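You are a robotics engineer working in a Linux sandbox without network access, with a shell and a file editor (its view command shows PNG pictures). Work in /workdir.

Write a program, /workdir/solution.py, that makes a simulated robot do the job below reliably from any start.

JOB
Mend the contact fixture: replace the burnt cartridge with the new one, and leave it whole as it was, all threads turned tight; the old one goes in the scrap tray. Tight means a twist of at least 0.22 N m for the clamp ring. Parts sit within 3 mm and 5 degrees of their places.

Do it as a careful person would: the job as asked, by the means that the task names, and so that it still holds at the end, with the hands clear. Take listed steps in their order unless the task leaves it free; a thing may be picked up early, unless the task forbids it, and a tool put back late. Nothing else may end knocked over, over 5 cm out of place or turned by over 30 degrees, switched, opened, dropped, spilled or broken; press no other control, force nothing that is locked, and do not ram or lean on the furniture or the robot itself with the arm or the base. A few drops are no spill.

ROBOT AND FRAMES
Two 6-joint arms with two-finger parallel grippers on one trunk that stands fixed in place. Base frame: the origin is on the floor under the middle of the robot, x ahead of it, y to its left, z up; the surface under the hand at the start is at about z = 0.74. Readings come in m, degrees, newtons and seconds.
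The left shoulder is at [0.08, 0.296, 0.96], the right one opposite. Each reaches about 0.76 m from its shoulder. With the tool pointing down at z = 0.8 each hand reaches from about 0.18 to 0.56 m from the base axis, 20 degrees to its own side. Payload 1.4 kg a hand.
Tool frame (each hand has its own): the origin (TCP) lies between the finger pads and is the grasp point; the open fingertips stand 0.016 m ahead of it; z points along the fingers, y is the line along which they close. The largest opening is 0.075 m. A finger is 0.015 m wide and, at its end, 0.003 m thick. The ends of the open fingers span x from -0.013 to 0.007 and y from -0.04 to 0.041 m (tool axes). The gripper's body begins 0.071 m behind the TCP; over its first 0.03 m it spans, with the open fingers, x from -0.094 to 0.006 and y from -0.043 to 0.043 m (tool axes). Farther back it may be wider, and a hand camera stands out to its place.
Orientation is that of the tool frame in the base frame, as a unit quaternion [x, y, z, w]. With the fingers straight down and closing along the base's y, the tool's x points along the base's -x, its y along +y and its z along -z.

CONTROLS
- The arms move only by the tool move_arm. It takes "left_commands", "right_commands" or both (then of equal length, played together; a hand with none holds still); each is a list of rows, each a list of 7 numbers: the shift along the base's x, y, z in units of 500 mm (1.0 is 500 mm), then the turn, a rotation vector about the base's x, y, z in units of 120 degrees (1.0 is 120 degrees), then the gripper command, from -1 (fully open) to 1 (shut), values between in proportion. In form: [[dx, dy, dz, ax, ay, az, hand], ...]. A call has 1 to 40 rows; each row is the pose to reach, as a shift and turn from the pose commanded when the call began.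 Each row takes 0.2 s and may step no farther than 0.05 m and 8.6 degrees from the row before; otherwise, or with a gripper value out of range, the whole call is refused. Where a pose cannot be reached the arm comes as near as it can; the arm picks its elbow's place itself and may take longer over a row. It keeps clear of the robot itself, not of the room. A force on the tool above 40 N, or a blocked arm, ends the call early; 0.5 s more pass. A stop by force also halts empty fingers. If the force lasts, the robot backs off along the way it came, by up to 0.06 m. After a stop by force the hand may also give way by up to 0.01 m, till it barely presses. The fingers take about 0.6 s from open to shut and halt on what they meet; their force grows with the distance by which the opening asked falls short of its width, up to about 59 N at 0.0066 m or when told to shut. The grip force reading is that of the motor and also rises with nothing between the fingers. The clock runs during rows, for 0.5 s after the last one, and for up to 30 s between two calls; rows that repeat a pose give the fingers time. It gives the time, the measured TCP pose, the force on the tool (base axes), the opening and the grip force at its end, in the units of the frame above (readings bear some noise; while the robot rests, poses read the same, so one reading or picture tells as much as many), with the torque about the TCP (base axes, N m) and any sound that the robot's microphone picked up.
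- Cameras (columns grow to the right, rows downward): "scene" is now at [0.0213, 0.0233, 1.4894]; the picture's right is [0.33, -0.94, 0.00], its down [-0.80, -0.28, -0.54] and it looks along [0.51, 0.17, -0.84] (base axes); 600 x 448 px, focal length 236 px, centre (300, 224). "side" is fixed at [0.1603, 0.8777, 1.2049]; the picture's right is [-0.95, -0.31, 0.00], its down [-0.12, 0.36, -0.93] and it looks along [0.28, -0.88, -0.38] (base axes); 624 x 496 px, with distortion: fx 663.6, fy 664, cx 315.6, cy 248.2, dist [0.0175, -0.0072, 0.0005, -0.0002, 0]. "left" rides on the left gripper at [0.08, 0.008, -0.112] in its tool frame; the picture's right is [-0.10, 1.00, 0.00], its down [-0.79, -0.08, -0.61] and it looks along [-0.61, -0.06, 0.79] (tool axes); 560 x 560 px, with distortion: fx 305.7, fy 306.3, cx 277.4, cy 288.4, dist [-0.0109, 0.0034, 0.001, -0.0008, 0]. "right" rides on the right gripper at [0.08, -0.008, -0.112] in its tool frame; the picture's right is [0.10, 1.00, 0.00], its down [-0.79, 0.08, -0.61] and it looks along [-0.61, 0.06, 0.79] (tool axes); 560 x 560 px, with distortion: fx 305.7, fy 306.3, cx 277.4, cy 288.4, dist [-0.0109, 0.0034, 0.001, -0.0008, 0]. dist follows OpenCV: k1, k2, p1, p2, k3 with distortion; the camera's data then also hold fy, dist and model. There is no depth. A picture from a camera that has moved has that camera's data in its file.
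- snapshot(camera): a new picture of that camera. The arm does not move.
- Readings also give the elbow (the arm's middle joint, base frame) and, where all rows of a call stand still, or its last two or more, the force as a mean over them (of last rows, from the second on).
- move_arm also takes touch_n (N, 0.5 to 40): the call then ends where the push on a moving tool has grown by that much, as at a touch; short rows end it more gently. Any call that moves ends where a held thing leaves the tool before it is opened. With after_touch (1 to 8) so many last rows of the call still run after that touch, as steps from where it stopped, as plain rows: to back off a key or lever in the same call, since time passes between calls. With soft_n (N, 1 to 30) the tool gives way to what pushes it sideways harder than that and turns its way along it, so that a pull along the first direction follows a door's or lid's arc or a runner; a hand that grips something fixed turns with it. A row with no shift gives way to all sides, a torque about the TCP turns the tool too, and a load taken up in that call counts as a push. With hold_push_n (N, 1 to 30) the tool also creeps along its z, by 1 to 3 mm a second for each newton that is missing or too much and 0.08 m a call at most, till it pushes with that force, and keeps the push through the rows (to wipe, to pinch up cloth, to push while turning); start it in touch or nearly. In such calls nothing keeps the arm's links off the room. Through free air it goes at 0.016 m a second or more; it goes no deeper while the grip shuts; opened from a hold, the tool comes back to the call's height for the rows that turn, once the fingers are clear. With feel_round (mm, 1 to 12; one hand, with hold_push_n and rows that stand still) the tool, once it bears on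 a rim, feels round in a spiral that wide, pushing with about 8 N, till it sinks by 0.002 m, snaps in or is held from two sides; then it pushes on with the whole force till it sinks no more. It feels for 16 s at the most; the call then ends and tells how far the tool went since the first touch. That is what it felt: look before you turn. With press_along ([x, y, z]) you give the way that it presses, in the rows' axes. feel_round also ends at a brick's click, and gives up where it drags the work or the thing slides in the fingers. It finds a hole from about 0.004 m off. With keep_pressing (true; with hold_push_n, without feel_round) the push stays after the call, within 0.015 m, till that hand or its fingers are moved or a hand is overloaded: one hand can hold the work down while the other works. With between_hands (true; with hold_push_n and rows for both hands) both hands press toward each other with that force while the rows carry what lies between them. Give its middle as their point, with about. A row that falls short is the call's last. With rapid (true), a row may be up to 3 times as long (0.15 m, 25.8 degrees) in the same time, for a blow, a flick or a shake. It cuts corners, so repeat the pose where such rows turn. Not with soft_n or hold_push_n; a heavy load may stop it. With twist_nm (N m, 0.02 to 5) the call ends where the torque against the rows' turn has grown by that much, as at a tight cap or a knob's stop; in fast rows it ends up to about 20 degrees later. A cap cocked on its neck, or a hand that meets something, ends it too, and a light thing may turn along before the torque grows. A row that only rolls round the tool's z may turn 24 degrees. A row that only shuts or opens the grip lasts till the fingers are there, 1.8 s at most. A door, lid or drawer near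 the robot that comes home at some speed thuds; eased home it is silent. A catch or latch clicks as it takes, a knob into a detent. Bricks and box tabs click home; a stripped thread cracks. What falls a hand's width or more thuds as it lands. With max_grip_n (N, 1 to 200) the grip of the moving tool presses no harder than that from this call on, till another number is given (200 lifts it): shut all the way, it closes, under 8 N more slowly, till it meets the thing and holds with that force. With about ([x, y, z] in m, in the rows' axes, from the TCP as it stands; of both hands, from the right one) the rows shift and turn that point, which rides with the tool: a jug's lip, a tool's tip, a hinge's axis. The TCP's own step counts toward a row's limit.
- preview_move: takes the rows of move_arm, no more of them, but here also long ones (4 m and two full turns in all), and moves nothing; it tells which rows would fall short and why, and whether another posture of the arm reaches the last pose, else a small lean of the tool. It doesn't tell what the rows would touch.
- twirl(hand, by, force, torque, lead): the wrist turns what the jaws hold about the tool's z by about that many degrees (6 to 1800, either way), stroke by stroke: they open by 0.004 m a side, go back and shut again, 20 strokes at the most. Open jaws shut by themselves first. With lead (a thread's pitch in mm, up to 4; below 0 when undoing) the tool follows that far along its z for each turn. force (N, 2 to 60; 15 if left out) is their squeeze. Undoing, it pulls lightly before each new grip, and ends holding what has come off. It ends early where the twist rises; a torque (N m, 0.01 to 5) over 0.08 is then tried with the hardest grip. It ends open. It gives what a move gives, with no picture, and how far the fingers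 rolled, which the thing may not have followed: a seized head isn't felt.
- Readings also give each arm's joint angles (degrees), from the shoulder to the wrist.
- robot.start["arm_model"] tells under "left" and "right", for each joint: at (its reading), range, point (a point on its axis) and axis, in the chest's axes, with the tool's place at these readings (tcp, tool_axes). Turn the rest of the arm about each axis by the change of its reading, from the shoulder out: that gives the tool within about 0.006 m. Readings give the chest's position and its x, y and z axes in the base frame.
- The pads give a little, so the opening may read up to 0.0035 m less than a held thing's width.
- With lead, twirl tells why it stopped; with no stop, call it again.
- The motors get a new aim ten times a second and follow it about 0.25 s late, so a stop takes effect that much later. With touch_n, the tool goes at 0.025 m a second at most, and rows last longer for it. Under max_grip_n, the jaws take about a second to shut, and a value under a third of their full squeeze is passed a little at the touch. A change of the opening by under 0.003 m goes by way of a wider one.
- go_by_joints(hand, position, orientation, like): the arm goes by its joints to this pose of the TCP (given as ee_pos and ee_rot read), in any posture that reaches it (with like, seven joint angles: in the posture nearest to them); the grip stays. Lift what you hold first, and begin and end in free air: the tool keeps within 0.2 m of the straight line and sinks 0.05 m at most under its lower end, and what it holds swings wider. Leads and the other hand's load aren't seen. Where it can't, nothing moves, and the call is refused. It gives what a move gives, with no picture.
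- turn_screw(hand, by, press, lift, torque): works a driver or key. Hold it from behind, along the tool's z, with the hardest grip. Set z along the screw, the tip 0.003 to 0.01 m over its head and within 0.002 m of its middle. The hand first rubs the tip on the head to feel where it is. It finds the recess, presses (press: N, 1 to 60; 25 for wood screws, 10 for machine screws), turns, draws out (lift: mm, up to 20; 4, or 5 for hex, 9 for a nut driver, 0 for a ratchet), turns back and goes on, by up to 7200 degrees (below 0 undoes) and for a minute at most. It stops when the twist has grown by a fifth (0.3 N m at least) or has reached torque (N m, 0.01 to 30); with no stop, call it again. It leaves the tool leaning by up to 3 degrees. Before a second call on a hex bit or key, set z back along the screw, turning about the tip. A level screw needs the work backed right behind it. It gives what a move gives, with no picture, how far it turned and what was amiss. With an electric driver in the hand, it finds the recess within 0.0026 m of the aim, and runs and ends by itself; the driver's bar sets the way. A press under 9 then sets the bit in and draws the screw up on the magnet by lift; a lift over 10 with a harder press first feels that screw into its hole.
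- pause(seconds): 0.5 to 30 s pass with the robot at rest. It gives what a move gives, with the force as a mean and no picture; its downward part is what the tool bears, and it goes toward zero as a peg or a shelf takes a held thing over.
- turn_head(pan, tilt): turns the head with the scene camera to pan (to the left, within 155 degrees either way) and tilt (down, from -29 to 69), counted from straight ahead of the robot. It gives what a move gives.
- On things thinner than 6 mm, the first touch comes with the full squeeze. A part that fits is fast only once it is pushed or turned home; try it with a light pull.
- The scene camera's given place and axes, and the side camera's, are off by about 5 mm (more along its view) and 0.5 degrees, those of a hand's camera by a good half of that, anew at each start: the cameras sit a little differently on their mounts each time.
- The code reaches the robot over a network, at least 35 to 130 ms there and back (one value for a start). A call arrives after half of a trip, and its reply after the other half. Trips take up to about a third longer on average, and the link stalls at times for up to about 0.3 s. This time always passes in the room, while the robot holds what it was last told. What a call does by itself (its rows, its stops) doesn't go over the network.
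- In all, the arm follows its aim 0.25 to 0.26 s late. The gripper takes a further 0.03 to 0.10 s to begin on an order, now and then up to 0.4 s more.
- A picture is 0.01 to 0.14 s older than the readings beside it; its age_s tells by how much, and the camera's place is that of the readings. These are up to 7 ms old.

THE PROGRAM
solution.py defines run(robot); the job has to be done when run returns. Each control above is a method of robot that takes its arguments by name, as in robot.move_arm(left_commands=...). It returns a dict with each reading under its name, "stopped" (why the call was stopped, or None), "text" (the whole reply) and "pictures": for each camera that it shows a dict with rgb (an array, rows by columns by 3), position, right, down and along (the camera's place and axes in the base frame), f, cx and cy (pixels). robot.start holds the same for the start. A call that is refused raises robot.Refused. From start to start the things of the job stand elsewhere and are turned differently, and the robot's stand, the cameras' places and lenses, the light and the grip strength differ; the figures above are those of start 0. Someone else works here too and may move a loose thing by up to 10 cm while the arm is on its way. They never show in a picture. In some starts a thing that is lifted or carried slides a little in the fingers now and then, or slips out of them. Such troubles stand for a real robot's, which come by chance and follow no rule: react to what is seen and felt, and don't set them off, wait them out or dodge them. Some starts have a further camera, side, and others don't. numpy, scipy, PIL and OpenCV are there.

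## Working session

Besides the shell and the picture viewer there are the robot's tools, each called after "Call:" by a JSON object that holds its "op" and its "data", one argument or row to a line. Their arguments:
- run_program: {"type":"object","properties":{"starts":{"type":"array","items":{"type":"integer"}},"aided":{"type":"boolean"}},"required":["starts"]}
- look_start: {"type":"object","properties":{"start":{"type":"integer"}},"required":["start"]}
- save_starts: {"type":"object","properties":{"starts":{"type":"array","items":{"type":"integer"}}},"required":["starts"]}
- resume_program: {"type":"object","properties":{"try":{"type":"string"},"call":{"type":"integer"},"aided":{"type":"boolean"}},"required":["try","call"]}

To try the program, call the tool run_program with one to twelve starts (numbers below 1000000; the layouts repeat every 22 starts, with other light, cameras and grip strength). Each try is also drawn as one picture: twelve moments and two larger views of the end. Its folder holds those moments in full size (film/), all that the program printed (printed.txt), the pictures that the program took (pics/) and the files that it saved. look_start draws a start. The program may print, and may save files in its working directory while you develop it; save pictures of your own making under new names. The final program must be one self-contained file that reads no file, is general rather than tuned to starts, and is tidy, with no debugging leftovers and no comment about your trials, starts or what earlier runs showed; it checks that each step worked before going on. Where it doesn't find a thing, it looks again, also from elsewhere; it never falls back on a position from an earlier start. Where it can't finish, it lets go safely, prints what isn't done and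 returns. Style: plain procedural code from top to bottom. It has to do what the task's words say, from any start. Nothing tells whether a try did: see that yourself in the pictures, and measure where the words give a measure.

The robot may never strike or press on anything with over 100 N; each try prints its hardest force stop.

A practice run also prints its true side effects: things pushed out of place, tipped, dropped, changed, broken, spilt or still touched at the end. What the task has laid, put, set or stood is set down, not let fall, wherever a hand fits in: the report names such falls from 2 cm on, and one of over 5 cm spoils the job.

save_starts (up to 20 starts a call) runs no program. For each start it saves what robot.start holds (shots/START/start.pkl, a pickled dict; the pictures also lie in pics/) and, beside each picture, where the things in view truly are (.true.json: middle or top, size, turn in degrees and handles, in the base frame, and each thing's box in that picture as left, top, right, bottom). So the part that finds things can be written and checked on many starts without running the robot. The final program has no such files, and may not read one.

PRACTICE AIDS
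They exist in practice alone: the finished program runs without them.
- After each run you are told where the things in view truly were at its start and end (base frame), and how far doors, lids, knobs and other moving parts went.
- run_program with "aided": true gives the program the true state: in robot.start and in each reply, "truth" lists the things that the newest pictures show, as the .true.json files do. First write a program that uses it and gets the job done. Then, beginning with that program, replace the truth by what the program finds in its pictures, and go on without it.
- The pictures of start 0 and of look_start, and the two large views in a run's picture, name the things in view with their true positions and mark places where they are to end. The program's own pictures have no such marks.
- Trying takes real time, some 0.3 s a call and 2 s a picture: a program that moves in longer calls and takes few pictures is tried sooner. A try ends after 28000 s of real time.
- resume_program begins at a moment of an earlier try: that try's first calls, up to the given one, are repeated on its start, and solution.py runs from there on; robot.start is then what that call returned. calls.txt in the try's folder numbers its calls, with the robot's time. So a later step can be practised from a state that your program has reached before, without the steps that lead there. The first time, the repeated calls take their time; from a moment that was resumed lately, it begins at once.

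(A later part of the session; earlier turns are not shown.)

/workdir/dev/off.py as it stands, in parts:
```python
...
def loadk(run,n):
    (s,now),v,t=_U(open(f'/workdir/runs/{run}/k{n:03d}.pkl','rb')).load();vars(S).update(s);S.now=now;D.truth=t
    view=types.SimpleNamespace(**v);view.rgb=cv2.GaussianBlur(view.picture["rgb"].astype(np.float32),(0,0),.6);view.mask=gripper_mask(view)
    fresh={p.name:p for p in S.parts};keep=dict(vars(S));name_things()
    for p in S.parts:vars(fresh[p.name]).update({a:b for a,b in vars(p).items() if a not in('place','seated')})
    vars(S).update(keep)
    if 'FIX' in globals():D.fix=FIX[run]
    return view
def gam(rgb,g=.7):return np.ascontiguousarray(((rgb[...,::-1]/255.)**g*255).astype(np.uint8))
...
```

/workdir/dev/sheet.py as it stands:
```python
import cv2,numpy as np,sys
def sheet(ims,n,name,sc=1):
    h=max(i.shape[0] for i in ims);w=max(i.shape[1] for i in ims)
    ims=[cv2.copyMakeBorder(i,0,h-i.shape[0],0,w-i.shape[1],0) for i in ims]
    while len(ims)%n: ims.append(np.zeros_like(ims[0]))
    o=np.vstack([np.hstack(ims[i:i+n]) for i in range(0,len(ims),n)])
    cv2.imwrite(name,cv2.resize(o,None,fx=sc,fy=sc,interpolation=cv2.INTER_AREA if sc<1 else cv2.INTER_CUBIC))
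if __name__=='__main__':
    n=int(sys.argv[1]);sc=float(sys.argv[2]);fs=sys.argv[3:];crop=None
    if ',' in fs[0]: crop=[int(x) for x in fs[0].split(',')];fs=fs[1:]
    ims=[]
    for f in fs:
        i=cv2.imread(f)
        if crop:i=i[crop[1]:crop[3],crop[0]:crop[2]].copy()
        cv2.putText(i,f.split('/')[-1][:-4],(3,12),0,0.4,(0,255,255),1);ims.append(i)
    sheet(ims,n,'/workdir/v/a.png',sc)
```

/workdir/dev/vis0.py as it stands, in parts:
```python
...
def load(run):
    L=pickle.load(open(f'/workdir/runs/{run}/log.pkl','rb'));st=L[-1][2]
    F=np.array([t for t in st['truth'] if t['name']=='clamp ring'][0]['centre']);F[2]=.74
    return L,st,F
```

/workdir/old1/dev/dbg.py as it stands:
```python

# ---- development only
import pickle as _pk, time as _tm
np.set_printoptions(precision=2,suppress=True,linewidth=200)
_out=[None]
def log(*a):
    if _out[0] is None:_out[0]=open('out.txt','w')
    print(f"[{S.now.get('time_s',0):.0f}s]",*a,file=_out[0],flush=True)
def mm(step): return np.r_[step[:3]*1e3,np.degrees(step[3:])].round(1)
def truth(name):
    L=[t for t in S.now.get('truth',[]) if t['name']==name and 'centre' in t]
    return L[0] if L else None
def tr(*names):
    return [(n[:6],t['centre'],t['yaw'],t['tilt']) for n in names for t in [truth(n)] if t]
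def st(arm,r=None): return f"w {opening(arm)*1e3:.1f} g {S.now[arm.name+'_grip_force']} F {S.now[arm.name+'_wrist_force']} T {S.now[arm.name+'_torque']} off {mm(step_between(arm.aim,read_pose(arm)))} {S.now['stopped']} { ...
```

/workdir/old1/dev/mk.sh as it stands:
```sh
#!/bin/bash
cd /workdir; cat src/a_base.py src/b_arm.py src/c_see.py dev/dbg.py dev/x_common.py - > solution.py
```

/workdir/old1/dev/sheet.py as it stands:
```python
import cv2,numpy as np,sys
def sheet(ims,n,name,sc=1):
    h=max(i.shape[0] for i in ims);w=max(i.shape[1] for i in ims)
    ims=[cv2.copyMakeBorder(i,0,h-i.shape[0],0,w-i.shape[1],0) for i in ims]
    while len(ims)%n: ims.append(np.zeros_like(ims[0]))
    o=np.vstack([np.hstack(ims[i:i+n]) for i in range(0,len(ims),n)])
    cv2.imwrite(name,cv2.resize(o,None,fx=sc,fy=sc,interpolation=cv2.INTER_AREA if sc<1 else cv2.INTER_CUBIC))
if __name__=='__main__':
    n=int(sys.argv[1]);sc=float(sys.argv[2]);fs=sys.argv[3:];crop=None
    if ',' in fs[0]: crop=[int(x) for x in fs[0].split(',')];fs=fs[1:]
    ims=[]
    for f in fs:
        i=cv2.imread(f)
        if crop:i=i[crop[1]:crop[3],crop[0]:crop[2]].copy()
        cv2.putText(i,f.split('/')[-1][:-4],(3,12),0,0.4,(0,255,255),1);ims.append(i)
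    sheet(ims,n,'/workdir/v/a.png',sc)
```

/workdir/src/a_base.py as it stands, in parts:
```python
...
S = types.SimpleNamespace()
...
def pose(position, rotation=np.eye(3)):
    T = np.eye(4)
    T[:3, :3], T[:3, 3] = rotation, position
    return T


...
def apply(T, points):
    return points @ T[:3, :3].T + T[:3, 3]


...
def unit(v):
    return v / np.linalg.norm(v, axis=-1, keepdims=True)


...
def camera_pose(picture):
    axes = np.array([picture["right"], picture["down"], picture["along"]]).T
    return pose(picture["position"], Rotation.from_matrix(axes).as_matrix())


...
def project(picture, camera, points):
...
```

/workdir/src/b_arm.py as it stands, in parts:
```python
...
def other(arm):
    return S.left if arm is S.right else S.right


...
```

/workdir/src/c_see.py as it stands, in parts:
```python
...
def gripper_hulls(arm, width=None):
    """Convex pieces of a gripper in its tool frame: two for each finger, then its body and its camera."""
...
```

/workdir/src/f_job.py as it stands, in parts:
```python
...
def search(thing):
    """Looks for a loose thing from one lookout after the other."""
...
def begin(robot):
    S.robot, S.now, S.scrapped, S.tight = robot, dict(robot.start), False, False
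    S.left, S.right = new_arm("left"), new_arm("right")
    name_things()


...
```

View /workdir/v/a.png

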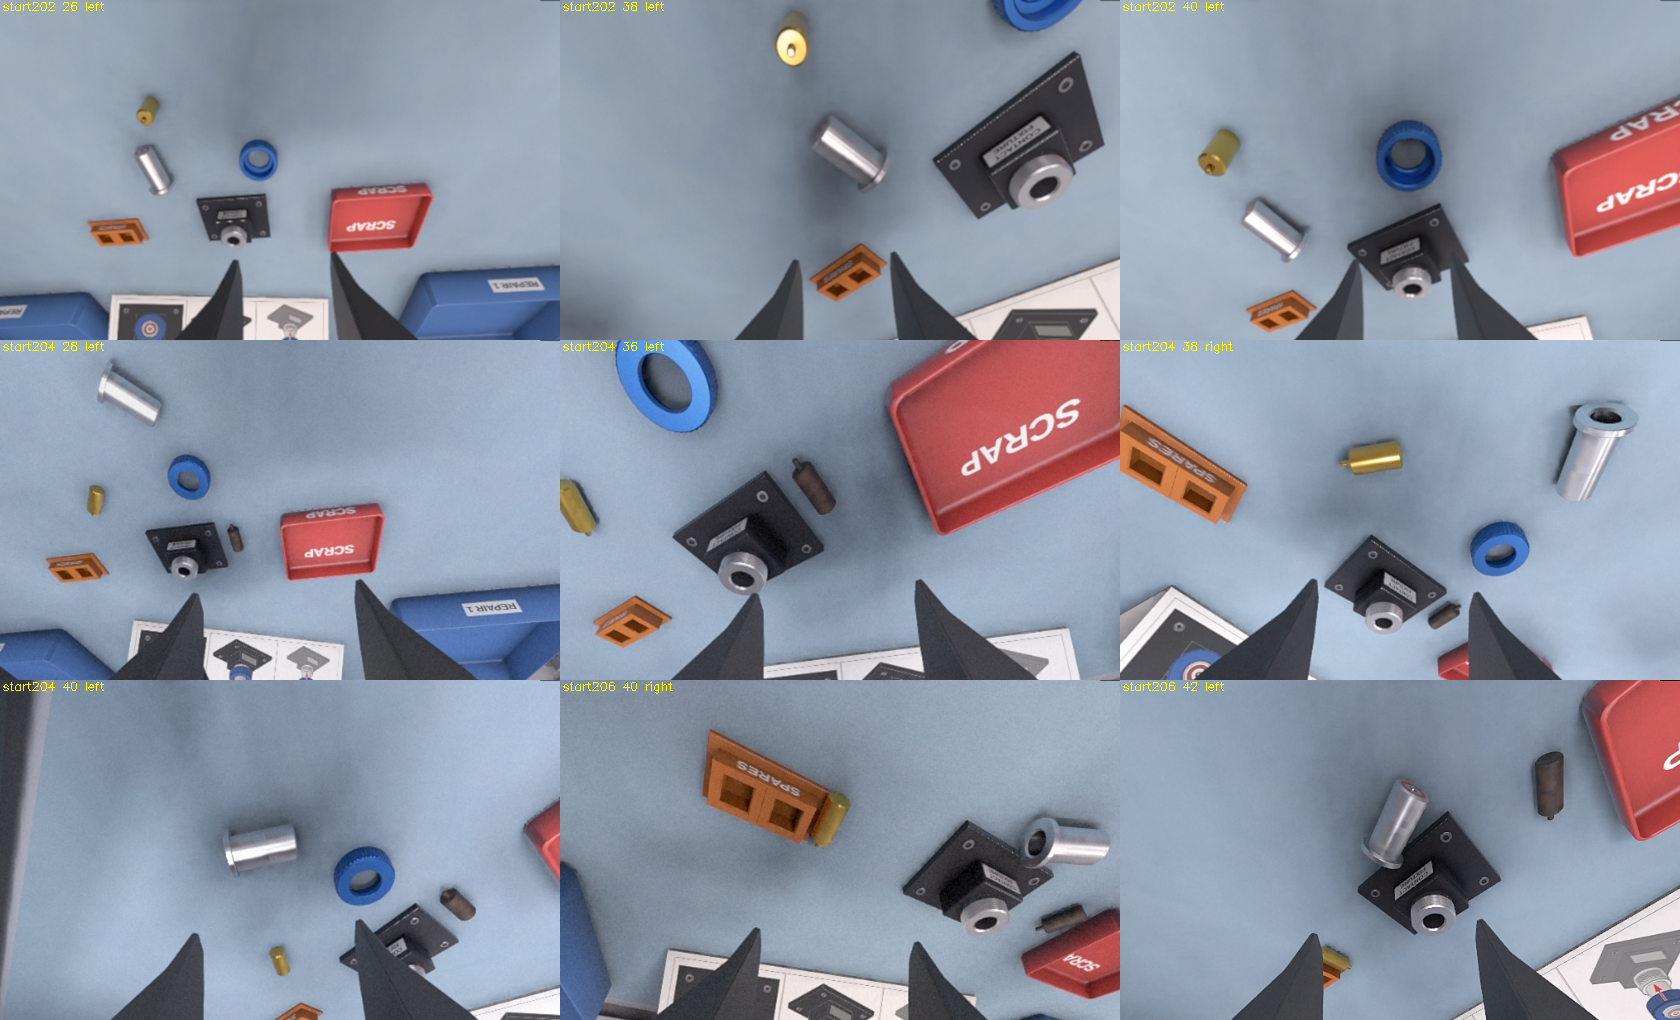

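```bash
cd /workdir; cat > /tmp/g.py <<'E'
exec(open('/workdir/dev/off.py').read())
ims=[]
import re
for run in ('019_start2','019_start9','020_start101'):
    L=open(f'/workdir/runs/{run}/out.txt').read().split('\n')
    ks=[int(re.search(r' k(\d+)',L[i-1])[1]) for i,l in enumerate(L) if 'held2' in l]
    for k in (ks[0],):
        v=loadk(run,k);a=other(v.arm);im=cv2.resize(gam(v.picture['rgb'],.5),None,fx=1.5,fy=1.5)
        for h in gripper_hulls(a):
            u=project(v.picture,v.camera,apply(a.pose,h))*1.5
            cv2.polylines(im,[cv2.convexHull(u.astype(np.int32))],True,(0,255,0),1)
        ims.append(im[::-1,::-1][100:])
st0=pickle.load(open('/workdir/shots/0/start.pkl','rb'))
ims.append(cv2.resize(gam(st0['pictures']['side']['rgb'],.5),None,fx=1.35,fy=1.35))
sheet(ims,2,'/workdir/v/a.png',.9)
E
python /tmp/g.py
```

```text
(no output)
```

View /workdir/v/a.png

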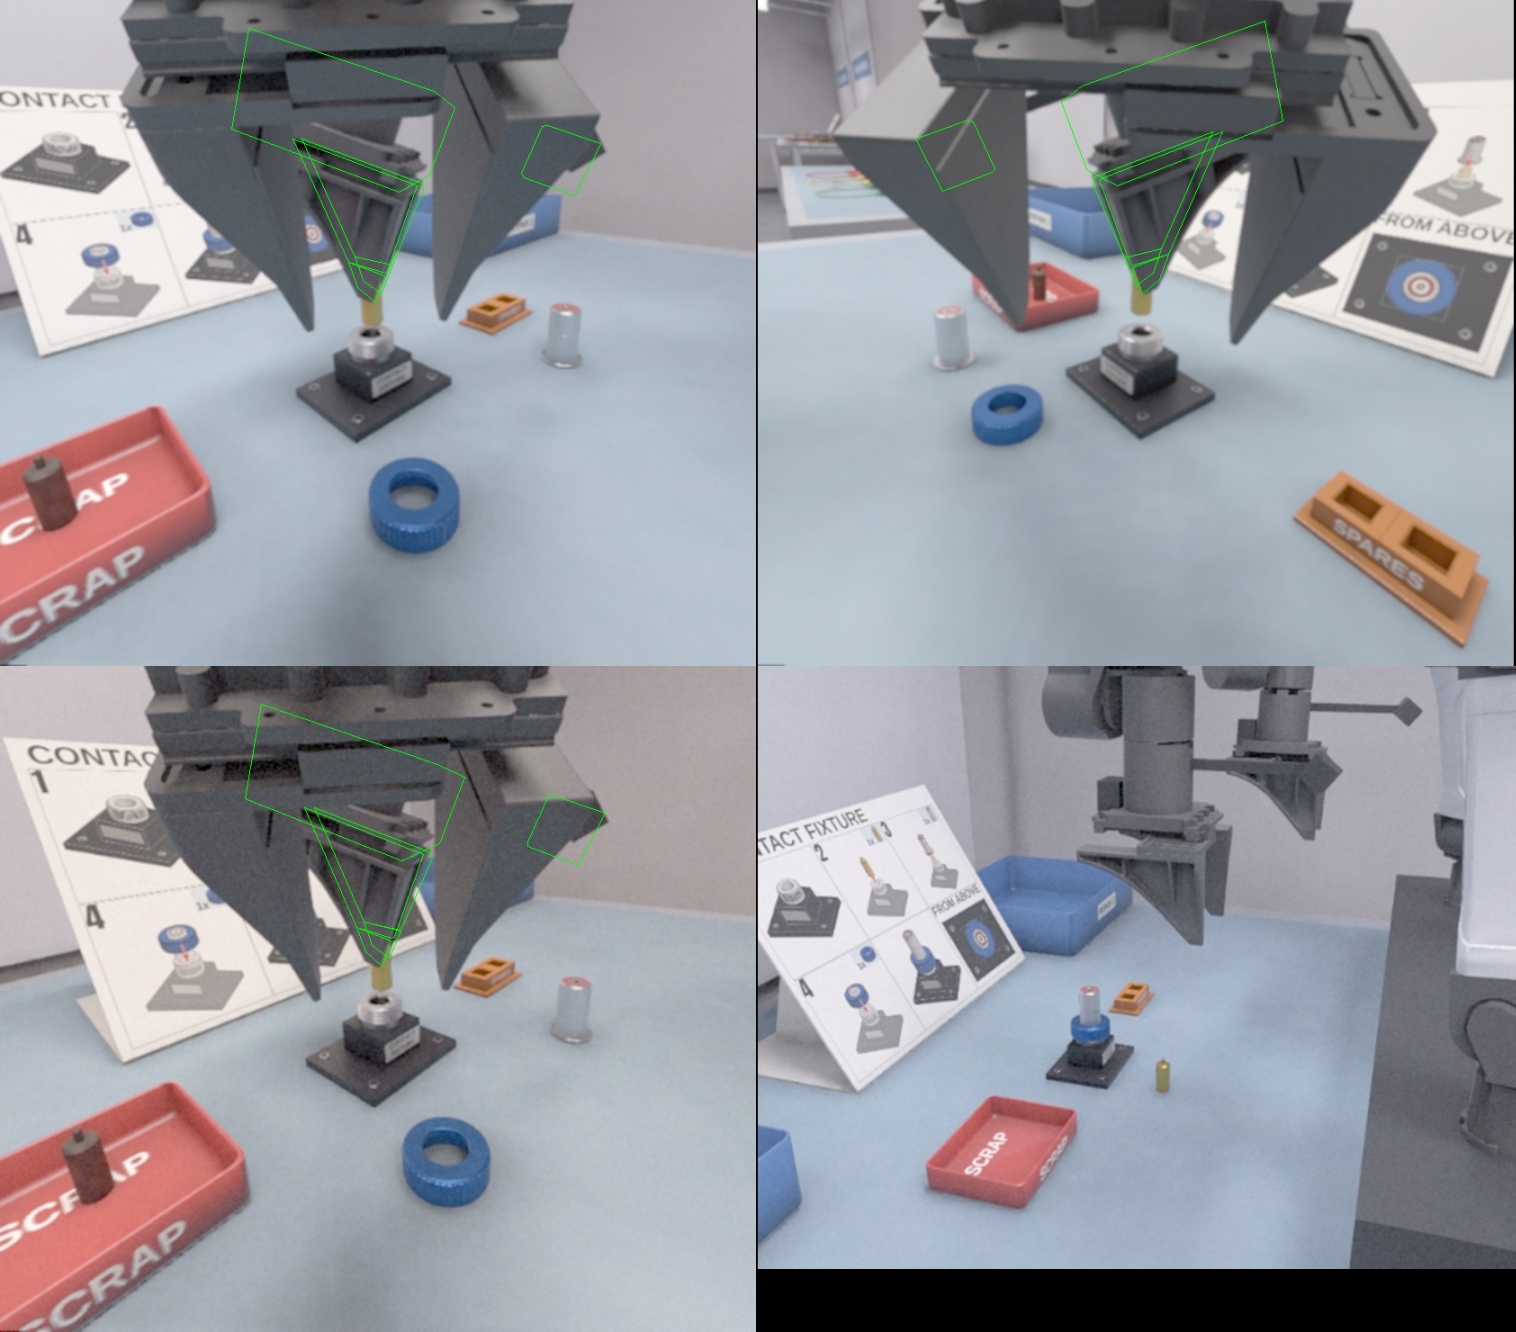

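```bash
cd /workdir; cat > /tmp/g.py <<'E'
exec(open('/workdir/dev/off.py').read())
ims=[]
for s in range(40):
    st0=pickle.load(open(f'/workdir/shots/{s}/start.pkl','rb'))
    if 'side' not in st0['pictures']:continue
    begin(types.SimpleNamespace(start=st0));p=st0['pictures']['side'];cam=camera_pose(p)
    for a in (S.left,S.right):
        c=project(p,cam,apply(a.pose,np.array([0,0,-.08])));d=np.linalg.norm(a.pose[:3,3]-cam[:3,3])
        side=abs(unit(a.pose[:3,3]-cam[:3,3])@a.pose[:3,1])
        if 110<c[0]<510 and 60<c[1]<380 and side>.85 and d<.75 and len(ims)<2:
            sc=3.2;im=cv2.resize(gam(p['rgb'],.5),None,fx=sc,fy=sc,interpolation=cv2.INTER_CUBIC)
            for h in gripper_hulls(a):
                u=(project(p,cam,apply(a.pose,h))+.5)*sc
                cv2.polylines(im,[cv2.convexHull(u.astype(np.int32))],True,(0,255,0),1)
            x,y=(c*sc).astype(int);ims.append(im[max(y-350,0):y+380,max(x-400,0):x+450]);print(s,a.name,d,side,d/663/sc*1000,'mm/px')
sheet(ims,2,'/workdir/v/a.png',1)
E
python /tmp/g.py
```

```text
0 left 0.687726762602707 0.9237932608654088 0.3241547712116832 mm/px
1 left 0.5946926180809713 0.98721687539893 0.2803038358224789 mm/px
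```

View /workdir/v/a.png

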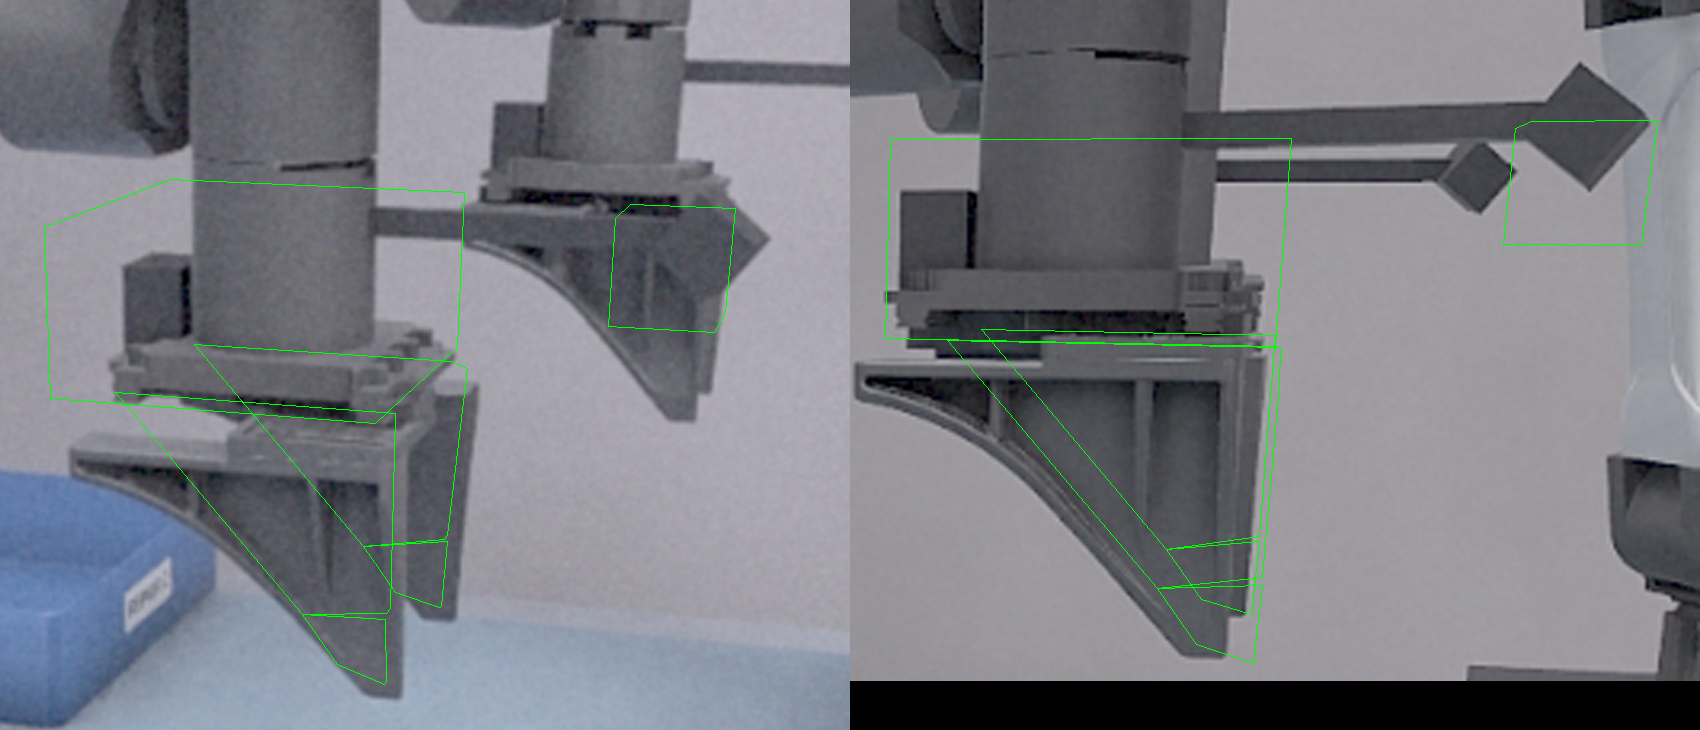

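```bash
cd /workdir; ls -la . src dev; wc -l src/*.py dev/*.py; cat dev/mk.sh; cat dev/main.py
```

```text
.:
total 108
drwxr-xr-x 10 agent agent  4096 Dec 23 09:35 .
drwxr-xr-x 22 root  root   4096 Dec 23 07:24 ..
drwxr-xr-x  2 agent agent  4096 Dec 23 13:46 dev
drwxr-xr-x  4 agent agent  4096 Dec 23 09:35 old1
drwxr-xr-x  2 agent agent  4096 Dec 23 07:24 pics
drwxr-xr-x 61 agent agent  4096 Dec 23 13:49 runs
drwxr-xr-x 42 agent agent  4096 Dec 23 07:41 shots
-rw-r--r--  1 agent agent 60114 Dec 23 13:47 solution.py
drwxr-xr-x  2 agent agent  4096 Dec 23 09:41 src
drwxr-xr-x  3 agent agent  4096 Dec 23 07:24 start0
drwxr-xr-x  2 agent agent  4096 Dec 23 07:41 v

dev:
total 84
drwxr-xr-x  2 agent agent 4096 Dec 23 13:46 .
drwxr-xr-x 10 agent agent 4096 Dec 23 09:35 ..
-rwxr-xr-x  1 agent agent  280 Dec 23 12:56 brief.sh
-rw-r--r--  1 agent agent 4075 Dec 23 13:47 dbg.py
-rw-r--r--  1 agent agent 1006 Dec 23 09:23 dims.py
-rw-r--r--  1 agent agent 4256 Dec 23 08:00 ffit.py
-rw-r--r--  1 agent agent 1515 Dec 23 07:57 fitall.py
-rw-r--r--  1 agent agent 2198 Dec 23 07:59 kfit.py
-rw-r--r--  1 agent agent 1593 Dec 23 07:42 kin.py
-rw-r--r--  1 agent agent  473 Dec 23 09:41 ks.py
-rw-r--r--  1 agent agent 1605 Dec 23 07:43 lib0.py
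-rw-r--r--  1 agent agent  161 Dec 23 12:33 main.py
-rwxr-xr-x  1 agent agent  142 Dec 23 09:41 mk.sh
-rw-r--r--  1 agent agent 1320 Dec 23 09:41 off.py
-rw-r--r--  1 agent agent  791 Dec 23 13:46 shares.py
-rw-r--r--  1 agent agent  839 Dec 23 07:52 sheet.py
-rw-r--r--  1 agent agent  737 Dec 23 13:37 stats.py
-rw-r--r--  1 agent agent 4751 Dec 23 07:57 vis0.py
-rw-r--r--  1 agent agent 2359 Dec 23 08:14 x_common.py

src:
total 72
drwxr-xr-x  2 agent agent  4096 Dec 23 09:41 .
drwxr-xr-x 10 agent agent  4096 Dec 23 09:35 ..
-rw-r--r--  1 agent agent  3530 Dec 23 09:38 a_base.py
-rw-r--r--  1 agent agent  7364 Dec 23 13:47 b_arm.py
-rw-r--r--  1 agent agent 11692 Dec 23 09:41 c_see.py
-rw-r--r--  1 agent agent  8803 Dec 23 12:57 d_parts.py
-rw-r--r--  1 agent agent  5939 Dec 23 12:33 e_move.py
-rw-r--r--  1 agent agent 17325 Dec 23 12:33 f_job.py
  128 src/a_base.py
  173 src/b_arm.py
  228 src/c_see.py
  164 src/d_parts.py
  115 src/e_move.py
  470 src/f_job.py
   68 dev/dbg.py
   11 dev/dims.py
   68 dev/ffit.py
   28 dev/fitall.py
   33 dev/kfit.py
   33 dev/kin.py
    7 dev/ks.py
   28 dev/lib0.py
    6 dev/main.py
   20 dev/off.py
   13 dev/shares.py
   16 dev/sheet.py
   12 dev/stats.py
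   77 dev/vis0.py
   41 dev/x_common.py
 1739 total
#!/bin/bash
cd /workdir; cat src/[a-f]_*.py dev/dbg.py - > solution.py; python -c "import ast;ast.parse(open('/workdir/solution.py').read())"
def run(robot):
    begin(robot);dev_begin()
    try:
        survey();work();print('done')
    except Trouble as e:
        log('TROUBLE',e);print('TROUBLE',e)
```

```bash
cd /workdir; cat src/a_base.py src/b_arm.py
```

```text
import types

import cv2
import numpy as np
from scipy.ndimage import map_coordinates
from scipy.spatial.transform import Rotation

UP = np.array([0.0, 0.0, 1.0])
JOINTS = [0, 1, 3, 4, 5, 6]
BENCH = 0.74

S = types.SimpleNamespace()


class Trouble(Exception):
    """A step cannot be finished."""


class Mishap(Trouble):
    """A step went wrong in a way that another try may mend."""


# ---------------------------------------------------------------- poses and cameras

def pose(position, rotation=np.eye(3)):
    T = np.eye(4)
    T[:3, :3], T[:3, 3] = rotation, position
    return T


def turn(vector):
    """The rotation matrix of a rotation vector in radians."""
    return cv2.Rodrigues(np.asarray(vector, float))[0]


def turn_vector(R):
    return Rotation.from_matrix(R).as_rotvec()


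def inverse(T):
    return pose(-T[:3, :3].T @ T[:3, 3], T[:3, :3].T)


def apply(T, points):
    return points @ T[:3, :3].T + T[:3, 3]


def nudged(T, step):
    """T shifted by step[:3] and turned in place by step[3:]."""
    return pose(T[:3, 3] + step[:3], turn(step[3:6]) @ T[:3, :3])


def step_between(A, B):
    return np.r_[B[:3, 3] - A[:3, 3], turn_vector(B[:3, :3] @ A[:3, :3].T)]


def shifted(T, shift):
    return pose(T[:3, 3] + shift, T[:3, :3])


def about(point, vector):
    """The motion that turns by a rotation vector about a point."""
    R = turn(vector)
    return pose(point - R @ point, R)


def unit(v):
    return v / np.linalg.norm(v, axis=-1, keepdims=True)


def level(yaw):
    return np.array([np.cos(np.radians(yaw)), np.sin(np.radians(yaw)), 0.0])


def bearing(v):
    return np.degrees(np.arctan2(v[1], v[0]))


def apart(a, b):
    """The distance in plan."""
    return np.linalg.norm((a - b)[..., :2], axis=-1)


def tilt(T):
    return np.degrees(np.arccos(np.clip(T[2, 2], -1, 1)))


def over(point, height):
    """The point at this height above the bench."""
    return np.array([point[0], point[1], BENCH + height])


def tool_pose(position, yaw, lean):
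    """Fingers down, leaning forward by lean degrees toward the heading yaw."""
    R = turn(UP * np.radians(yaw)) @ turn([0, -np.radians(lean), 0]) @ np.diag([-1.0, 1, -1])
    return pose(position, R)


def camera_pose(picture):
    axes = np.array([picture["right"], picture["down"], picture["along"]]).T
    return pose(picture["position"], Rotation.from_matrix(axes).as_matrix())


def lens(picture):
    K = np.array([[picture["f"], 0, picture["cx"]], [0, picture.get("fy", picture["f"]), picture["cy"]], [0, 0, 1.0]])
    return K, np.array(picture.get("dist", np.zeros(5)), float)


def project(picture, camera, points):
    K, (k1, k2, p1, p2, k3) = lens(picture)
    P = (points - camera[:3, 3]) @ camera[:3, :3]
    depth = np.maximum(P[..., 2], 1e-3)
    x, y = np.clip(P[..., 0] / depth, -2, 2), np.clip(P[..., 1] / depth, -2, 2)
    r = x * x + y * y
    return np.stack([K[0, 0] * (x * k + 2 * p1 * x * y + p2 * (r + 2 * x * x)) + K[0, 2],
                     K[1, 1] * (y * k + p1 * (r + 2 * y * y) + 2 * p2 * x * y) + K[1, 2]], -1)


def rays(picture, camera, pixels):
    flat = cv2.undistortPoints(np.asarray(pixels, float).reshape(-1, 1, 2), *lens(picture))[:, 0]
    return unit(np.c_[flat, np.ones(len(flat))]) @ camera[:3, :3].T


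def at_height(picture, camera, pixels, z):
    """Where the rays through the pixels meet the level z."""
    d = rays(picture, camera, pixels)
    return camera[:3, 3] + d * ((z - camera[2, 3]) / np.minimum(d[:, 2], -1e-3))[:, None]


# ---------------------------------------------------------------- the arms

def read_pose(arm):
    return pose(S.now[arm.name + "_ee_pos"], Rotation.from_quat(S.now[arm.name + "_ee_rot"]).as_matrix())


def read_joints(arm):
    return np.radians(S.now[arm.name + "_joint angles"])[JOINTS]


def opening(arm):
    return S.now[arm.name + "_gripper_width"]


def new_arm(name):
    model, picture = S.now["arm_model"][name], S.robot.start["pictures"][name]
    chest = pose(S.now["chest position"], np.array(S.now["chest axes"]).T)
    arm = types.SimpleNamespace(name=name, side=1 if name == "left" else -1, grip=-1.0, held=None, sightings=[],
                                errors=np.zeros(9), play=np.zeros(6), sag=np.zeros(6), white=None)
    arm.axes = unit(np.array(model["axis"])[JOINTS]) @ chest[:3, :3].T
    arm.points = apply(chest, np.array(model["point"])[JOINTS])
    arm.rest, arm.limits = np.radians(model["at"])[JOINTS], np.radians(model["range"])[JOINTS]
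    arm.rest_pose = chest @ pose(model["tcp"], Rotation.from_matrix(np.array(model["tool_axes"]).T).as_matrix())
    arm.aim = arm.reading = arm.pose = read_pose(arm)
    arm.mount = arm.given_mount = inverse(arm.aim) @ camera_pose(picture)
    return arm


def other(arm):
    return S.left if arm is S.right else S.right


def outward(arm, point):
    """The heading from the shoulder to a point."""
    return bearing(point - arm.points[0])


def forward(arm, q):
    """The tool's pose at these joint angles, and its Jacobian."""
    T, axes, points = np.eye(4), [], []
    for axis, point, angle in zip(arm.axes, arm.points, q - arm.rest):
        axes.append(T[:3, :3] @ axis)
        points.append(apply(T, point))
        T = T @ about(point, axis * angle)
    T = T @ arm.rest_pose
    return T, np.vstack([np.cross(axes, T[:3, 3] - np.array(points)).T, np.array(axes).T])


def joints_for(arm, T):
    """The joint angles for a pose, and whether they reach it."""
    q = np.array([np.radians(outward(arm, T[:3, 3])) * arm.axes[0][2], 0.6, 1.4, 0.8, np.pi / 2, 0])
    for _ in range(30):
        at, J = forward(arm, q)
        miss = step_between(at, T)
        if np.abs(miss).max() < 2e-5:
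            return q, True
        step = np.linalg.solve(J.T @ J + 1e-5 * np.eye(6), J.T @ miss)
        q = np.clip(q + step * min(1, 0.4 / np.abs(step).max()), *arm.limits.T)
    return q, False


def strain(arm, T):
    """How hard a pose is for the arm: 0 with the elbow well bent, endless where it is out of reach."""
    q, reached = joints_for(arm, T)
    elbow = np.degrees(q[2])
    return max(65 - elbow, 0) if reached and elbow > 35 and np.abs(q[:, None] - arm.limits).min() > 0.1 else np.inf


def distortion(arm, q, errors):
    """The motion from the tool's pose as read to its true pose."""
    return pose(errors[6:]) @ forward(arm, q + errors[:6])[0] @ inverse(forward(arm, q)[0])


def note_reading(arm, reading):
    """Keeps the true poses of the tool and of what it holds up to date."""
    arm.reading = reading
    arm.pose = nudged(distortion(arm, read_joints(arm), arm.errors) @ reading, arm.play)
    if arm.held:
        arm.held.place = arm.pose @ arm.in_hand


def aim_for(arm, T):
    """The pose to command so that the tool truly gets to T."""
    T = nudged(T, -arm.play)
    q = joints_for(arm, shifted(T, -arm.errors[6:]))[0] - arm.errors[:6]
    return nudged(inverse(distortion(arm, q, arm.errors)) @ T, arm.sag)


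def learn_errors(arm, truth):
    """Fits the joints' offsets to all sightings; what is left of the newest is the joints' play."""
    q = read_joints(arm)
    unlike = [sighting for sighting in arm.sightings if np.abs(sighting[0] - q).max() > 0.06]
    arm.sightings = unlike[-24:] + [(q, arm.reading, truth)]
    weights = 1 / np.array([0.0015] * 3 + [0.005] * 3)
    prior = 1 / np.array([0.035] * 6 + [0.015, 0.015, 0.008])
    for _ in range(2):
        rows, misses = [np.diag(prior)], [-arm.errors * prior]
        for angles, read, seen in arm.sightings:
            rows.append(np.c_[forward(arm, angles + arm.errors[:6])[1], np.eye(6)[:, :3]] * weights[:, None])
            misses.append(step_between(distortion(arm, angles, arm.errors) @ read, seen) * weights)
        arm.errors = arm.errors + np.linalg.lstsq(np.vstack(rows), np.concatenate(misses), rcond=None)[0]
    arm.play = step_between(distortion(arm, q, arm.errors) @ arm.reading, truth)
    note_reading(arm, arm.reading)


def eased(count):
    share = np.arange(1, count + 1) / count
    return share - 0.3 * np.sin(2 * np.pi * share) / (2 * np.pi)


def between(A, B, stride=0.025, swing=6.0):
    """Poses from A (left out) to B, eased at both ends."""
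    step = step_between(A, B)
    rows = 1.3 * max(np.linalg.norm(step[:3]) / stride, np.degrees(np.linalg.norm(step[3:])) / swing, 0.1)
    return [nudged(A, step * share) for share in eased(int(np.ceil(rows)))]


def shaken(arm, aim):
    """Poses that swing each joint less and less about its place, which frees it from its friction."""
    q, reached = joints_for(arm, aim)
    if not reached:
        return [aim]
    back = inverse(forward(arm, q)[0])
    swing = np.radians([0.5, 0.5, 0.6, 0.7, 0.7, 0.7])
    shares = [1, -0.88, 0.77, -0.67, 0.58, -0.5, 0.42, -0.34, 0.25, -0.15]
    return [forward(arm, q + swing * share)[0] @ back @ aim for share in shares] + [aim]


def send(arm, aims, **options):
    """One call through commanded poses; gives why it was stopped, if it was."""
    steps = [step_between(arm.aim, aim) for aim in aims]
    rows = [[*map(float, s[:3] / 0.5), *map(float, np.degrees(s[3:]) / 120), arm.grip] for s in steps]
    dev_rows(arm, rows)  #D
    reply = S.robot.move_arm(**{arm.name + "_commands": rows}, **options)
    S.now.update(reply)
    for each in (S.left, S.right):
        note_reading(each, read_pose(each))
    arm.aim = arm.reading if reply["stopped"] else aims[-1]
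    dev_sent(arm, aims, options, reply)  #D
    return reply["stopped"]


def play(arm, aims, **options):
    """Takes the tool through commanded poses, and minds that nothing stops it or slips away."""
    for first in range(0, len(aims), 40):
        stopped = send(arm, aims[first:first + 40], **options)
        if arm.held and opening(arm) < arm.held.width - 0.005:
            raise Mishap(f"the {arm.held.name} slipped out of the fingers")
        if stopped:
            raise Mishap(f"the {arm.name} arm was {stopped}")


def move(arm, *goals, stride=0.025, settle=False):
    """Takes the tool through true poses."""
    aims = [arm.aim]
    for goal in goals:
        aims += between(aims[-1], aim_for(arm, goal), stride)
    play(arm, aims[1:] + (shaken(arm, aims[-1]) if settle else []))
    if settle:
        arm.sag += 0.6 * (np.clip(step_between(arm.reading, arm.aim), -0.012, 0.012) - arm.sag)


def set_jaws(arm, width, force=200):
    """Opens or shuts the fingers, and waits till they are there or press on something."""
    arm.grip = float(np.clip(1 - 2 * width / 0.075, -1, 1))
    for _ in range(5):
        stopped = send(arm, [arm.aim] * 2, max_grip_n=force)
        pressing = opening(arm) > width and S.now[arm.name + "_grip_force"] > 0.7 * min(force, 45)
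        dev_log("  jaws", st(arm)) if not (pressing or abs(opening(arm) - width) < 0.004) else None  #D
        if not stopped and (pressing or abs(opening(arm) - width) < 0.004):
            return
```

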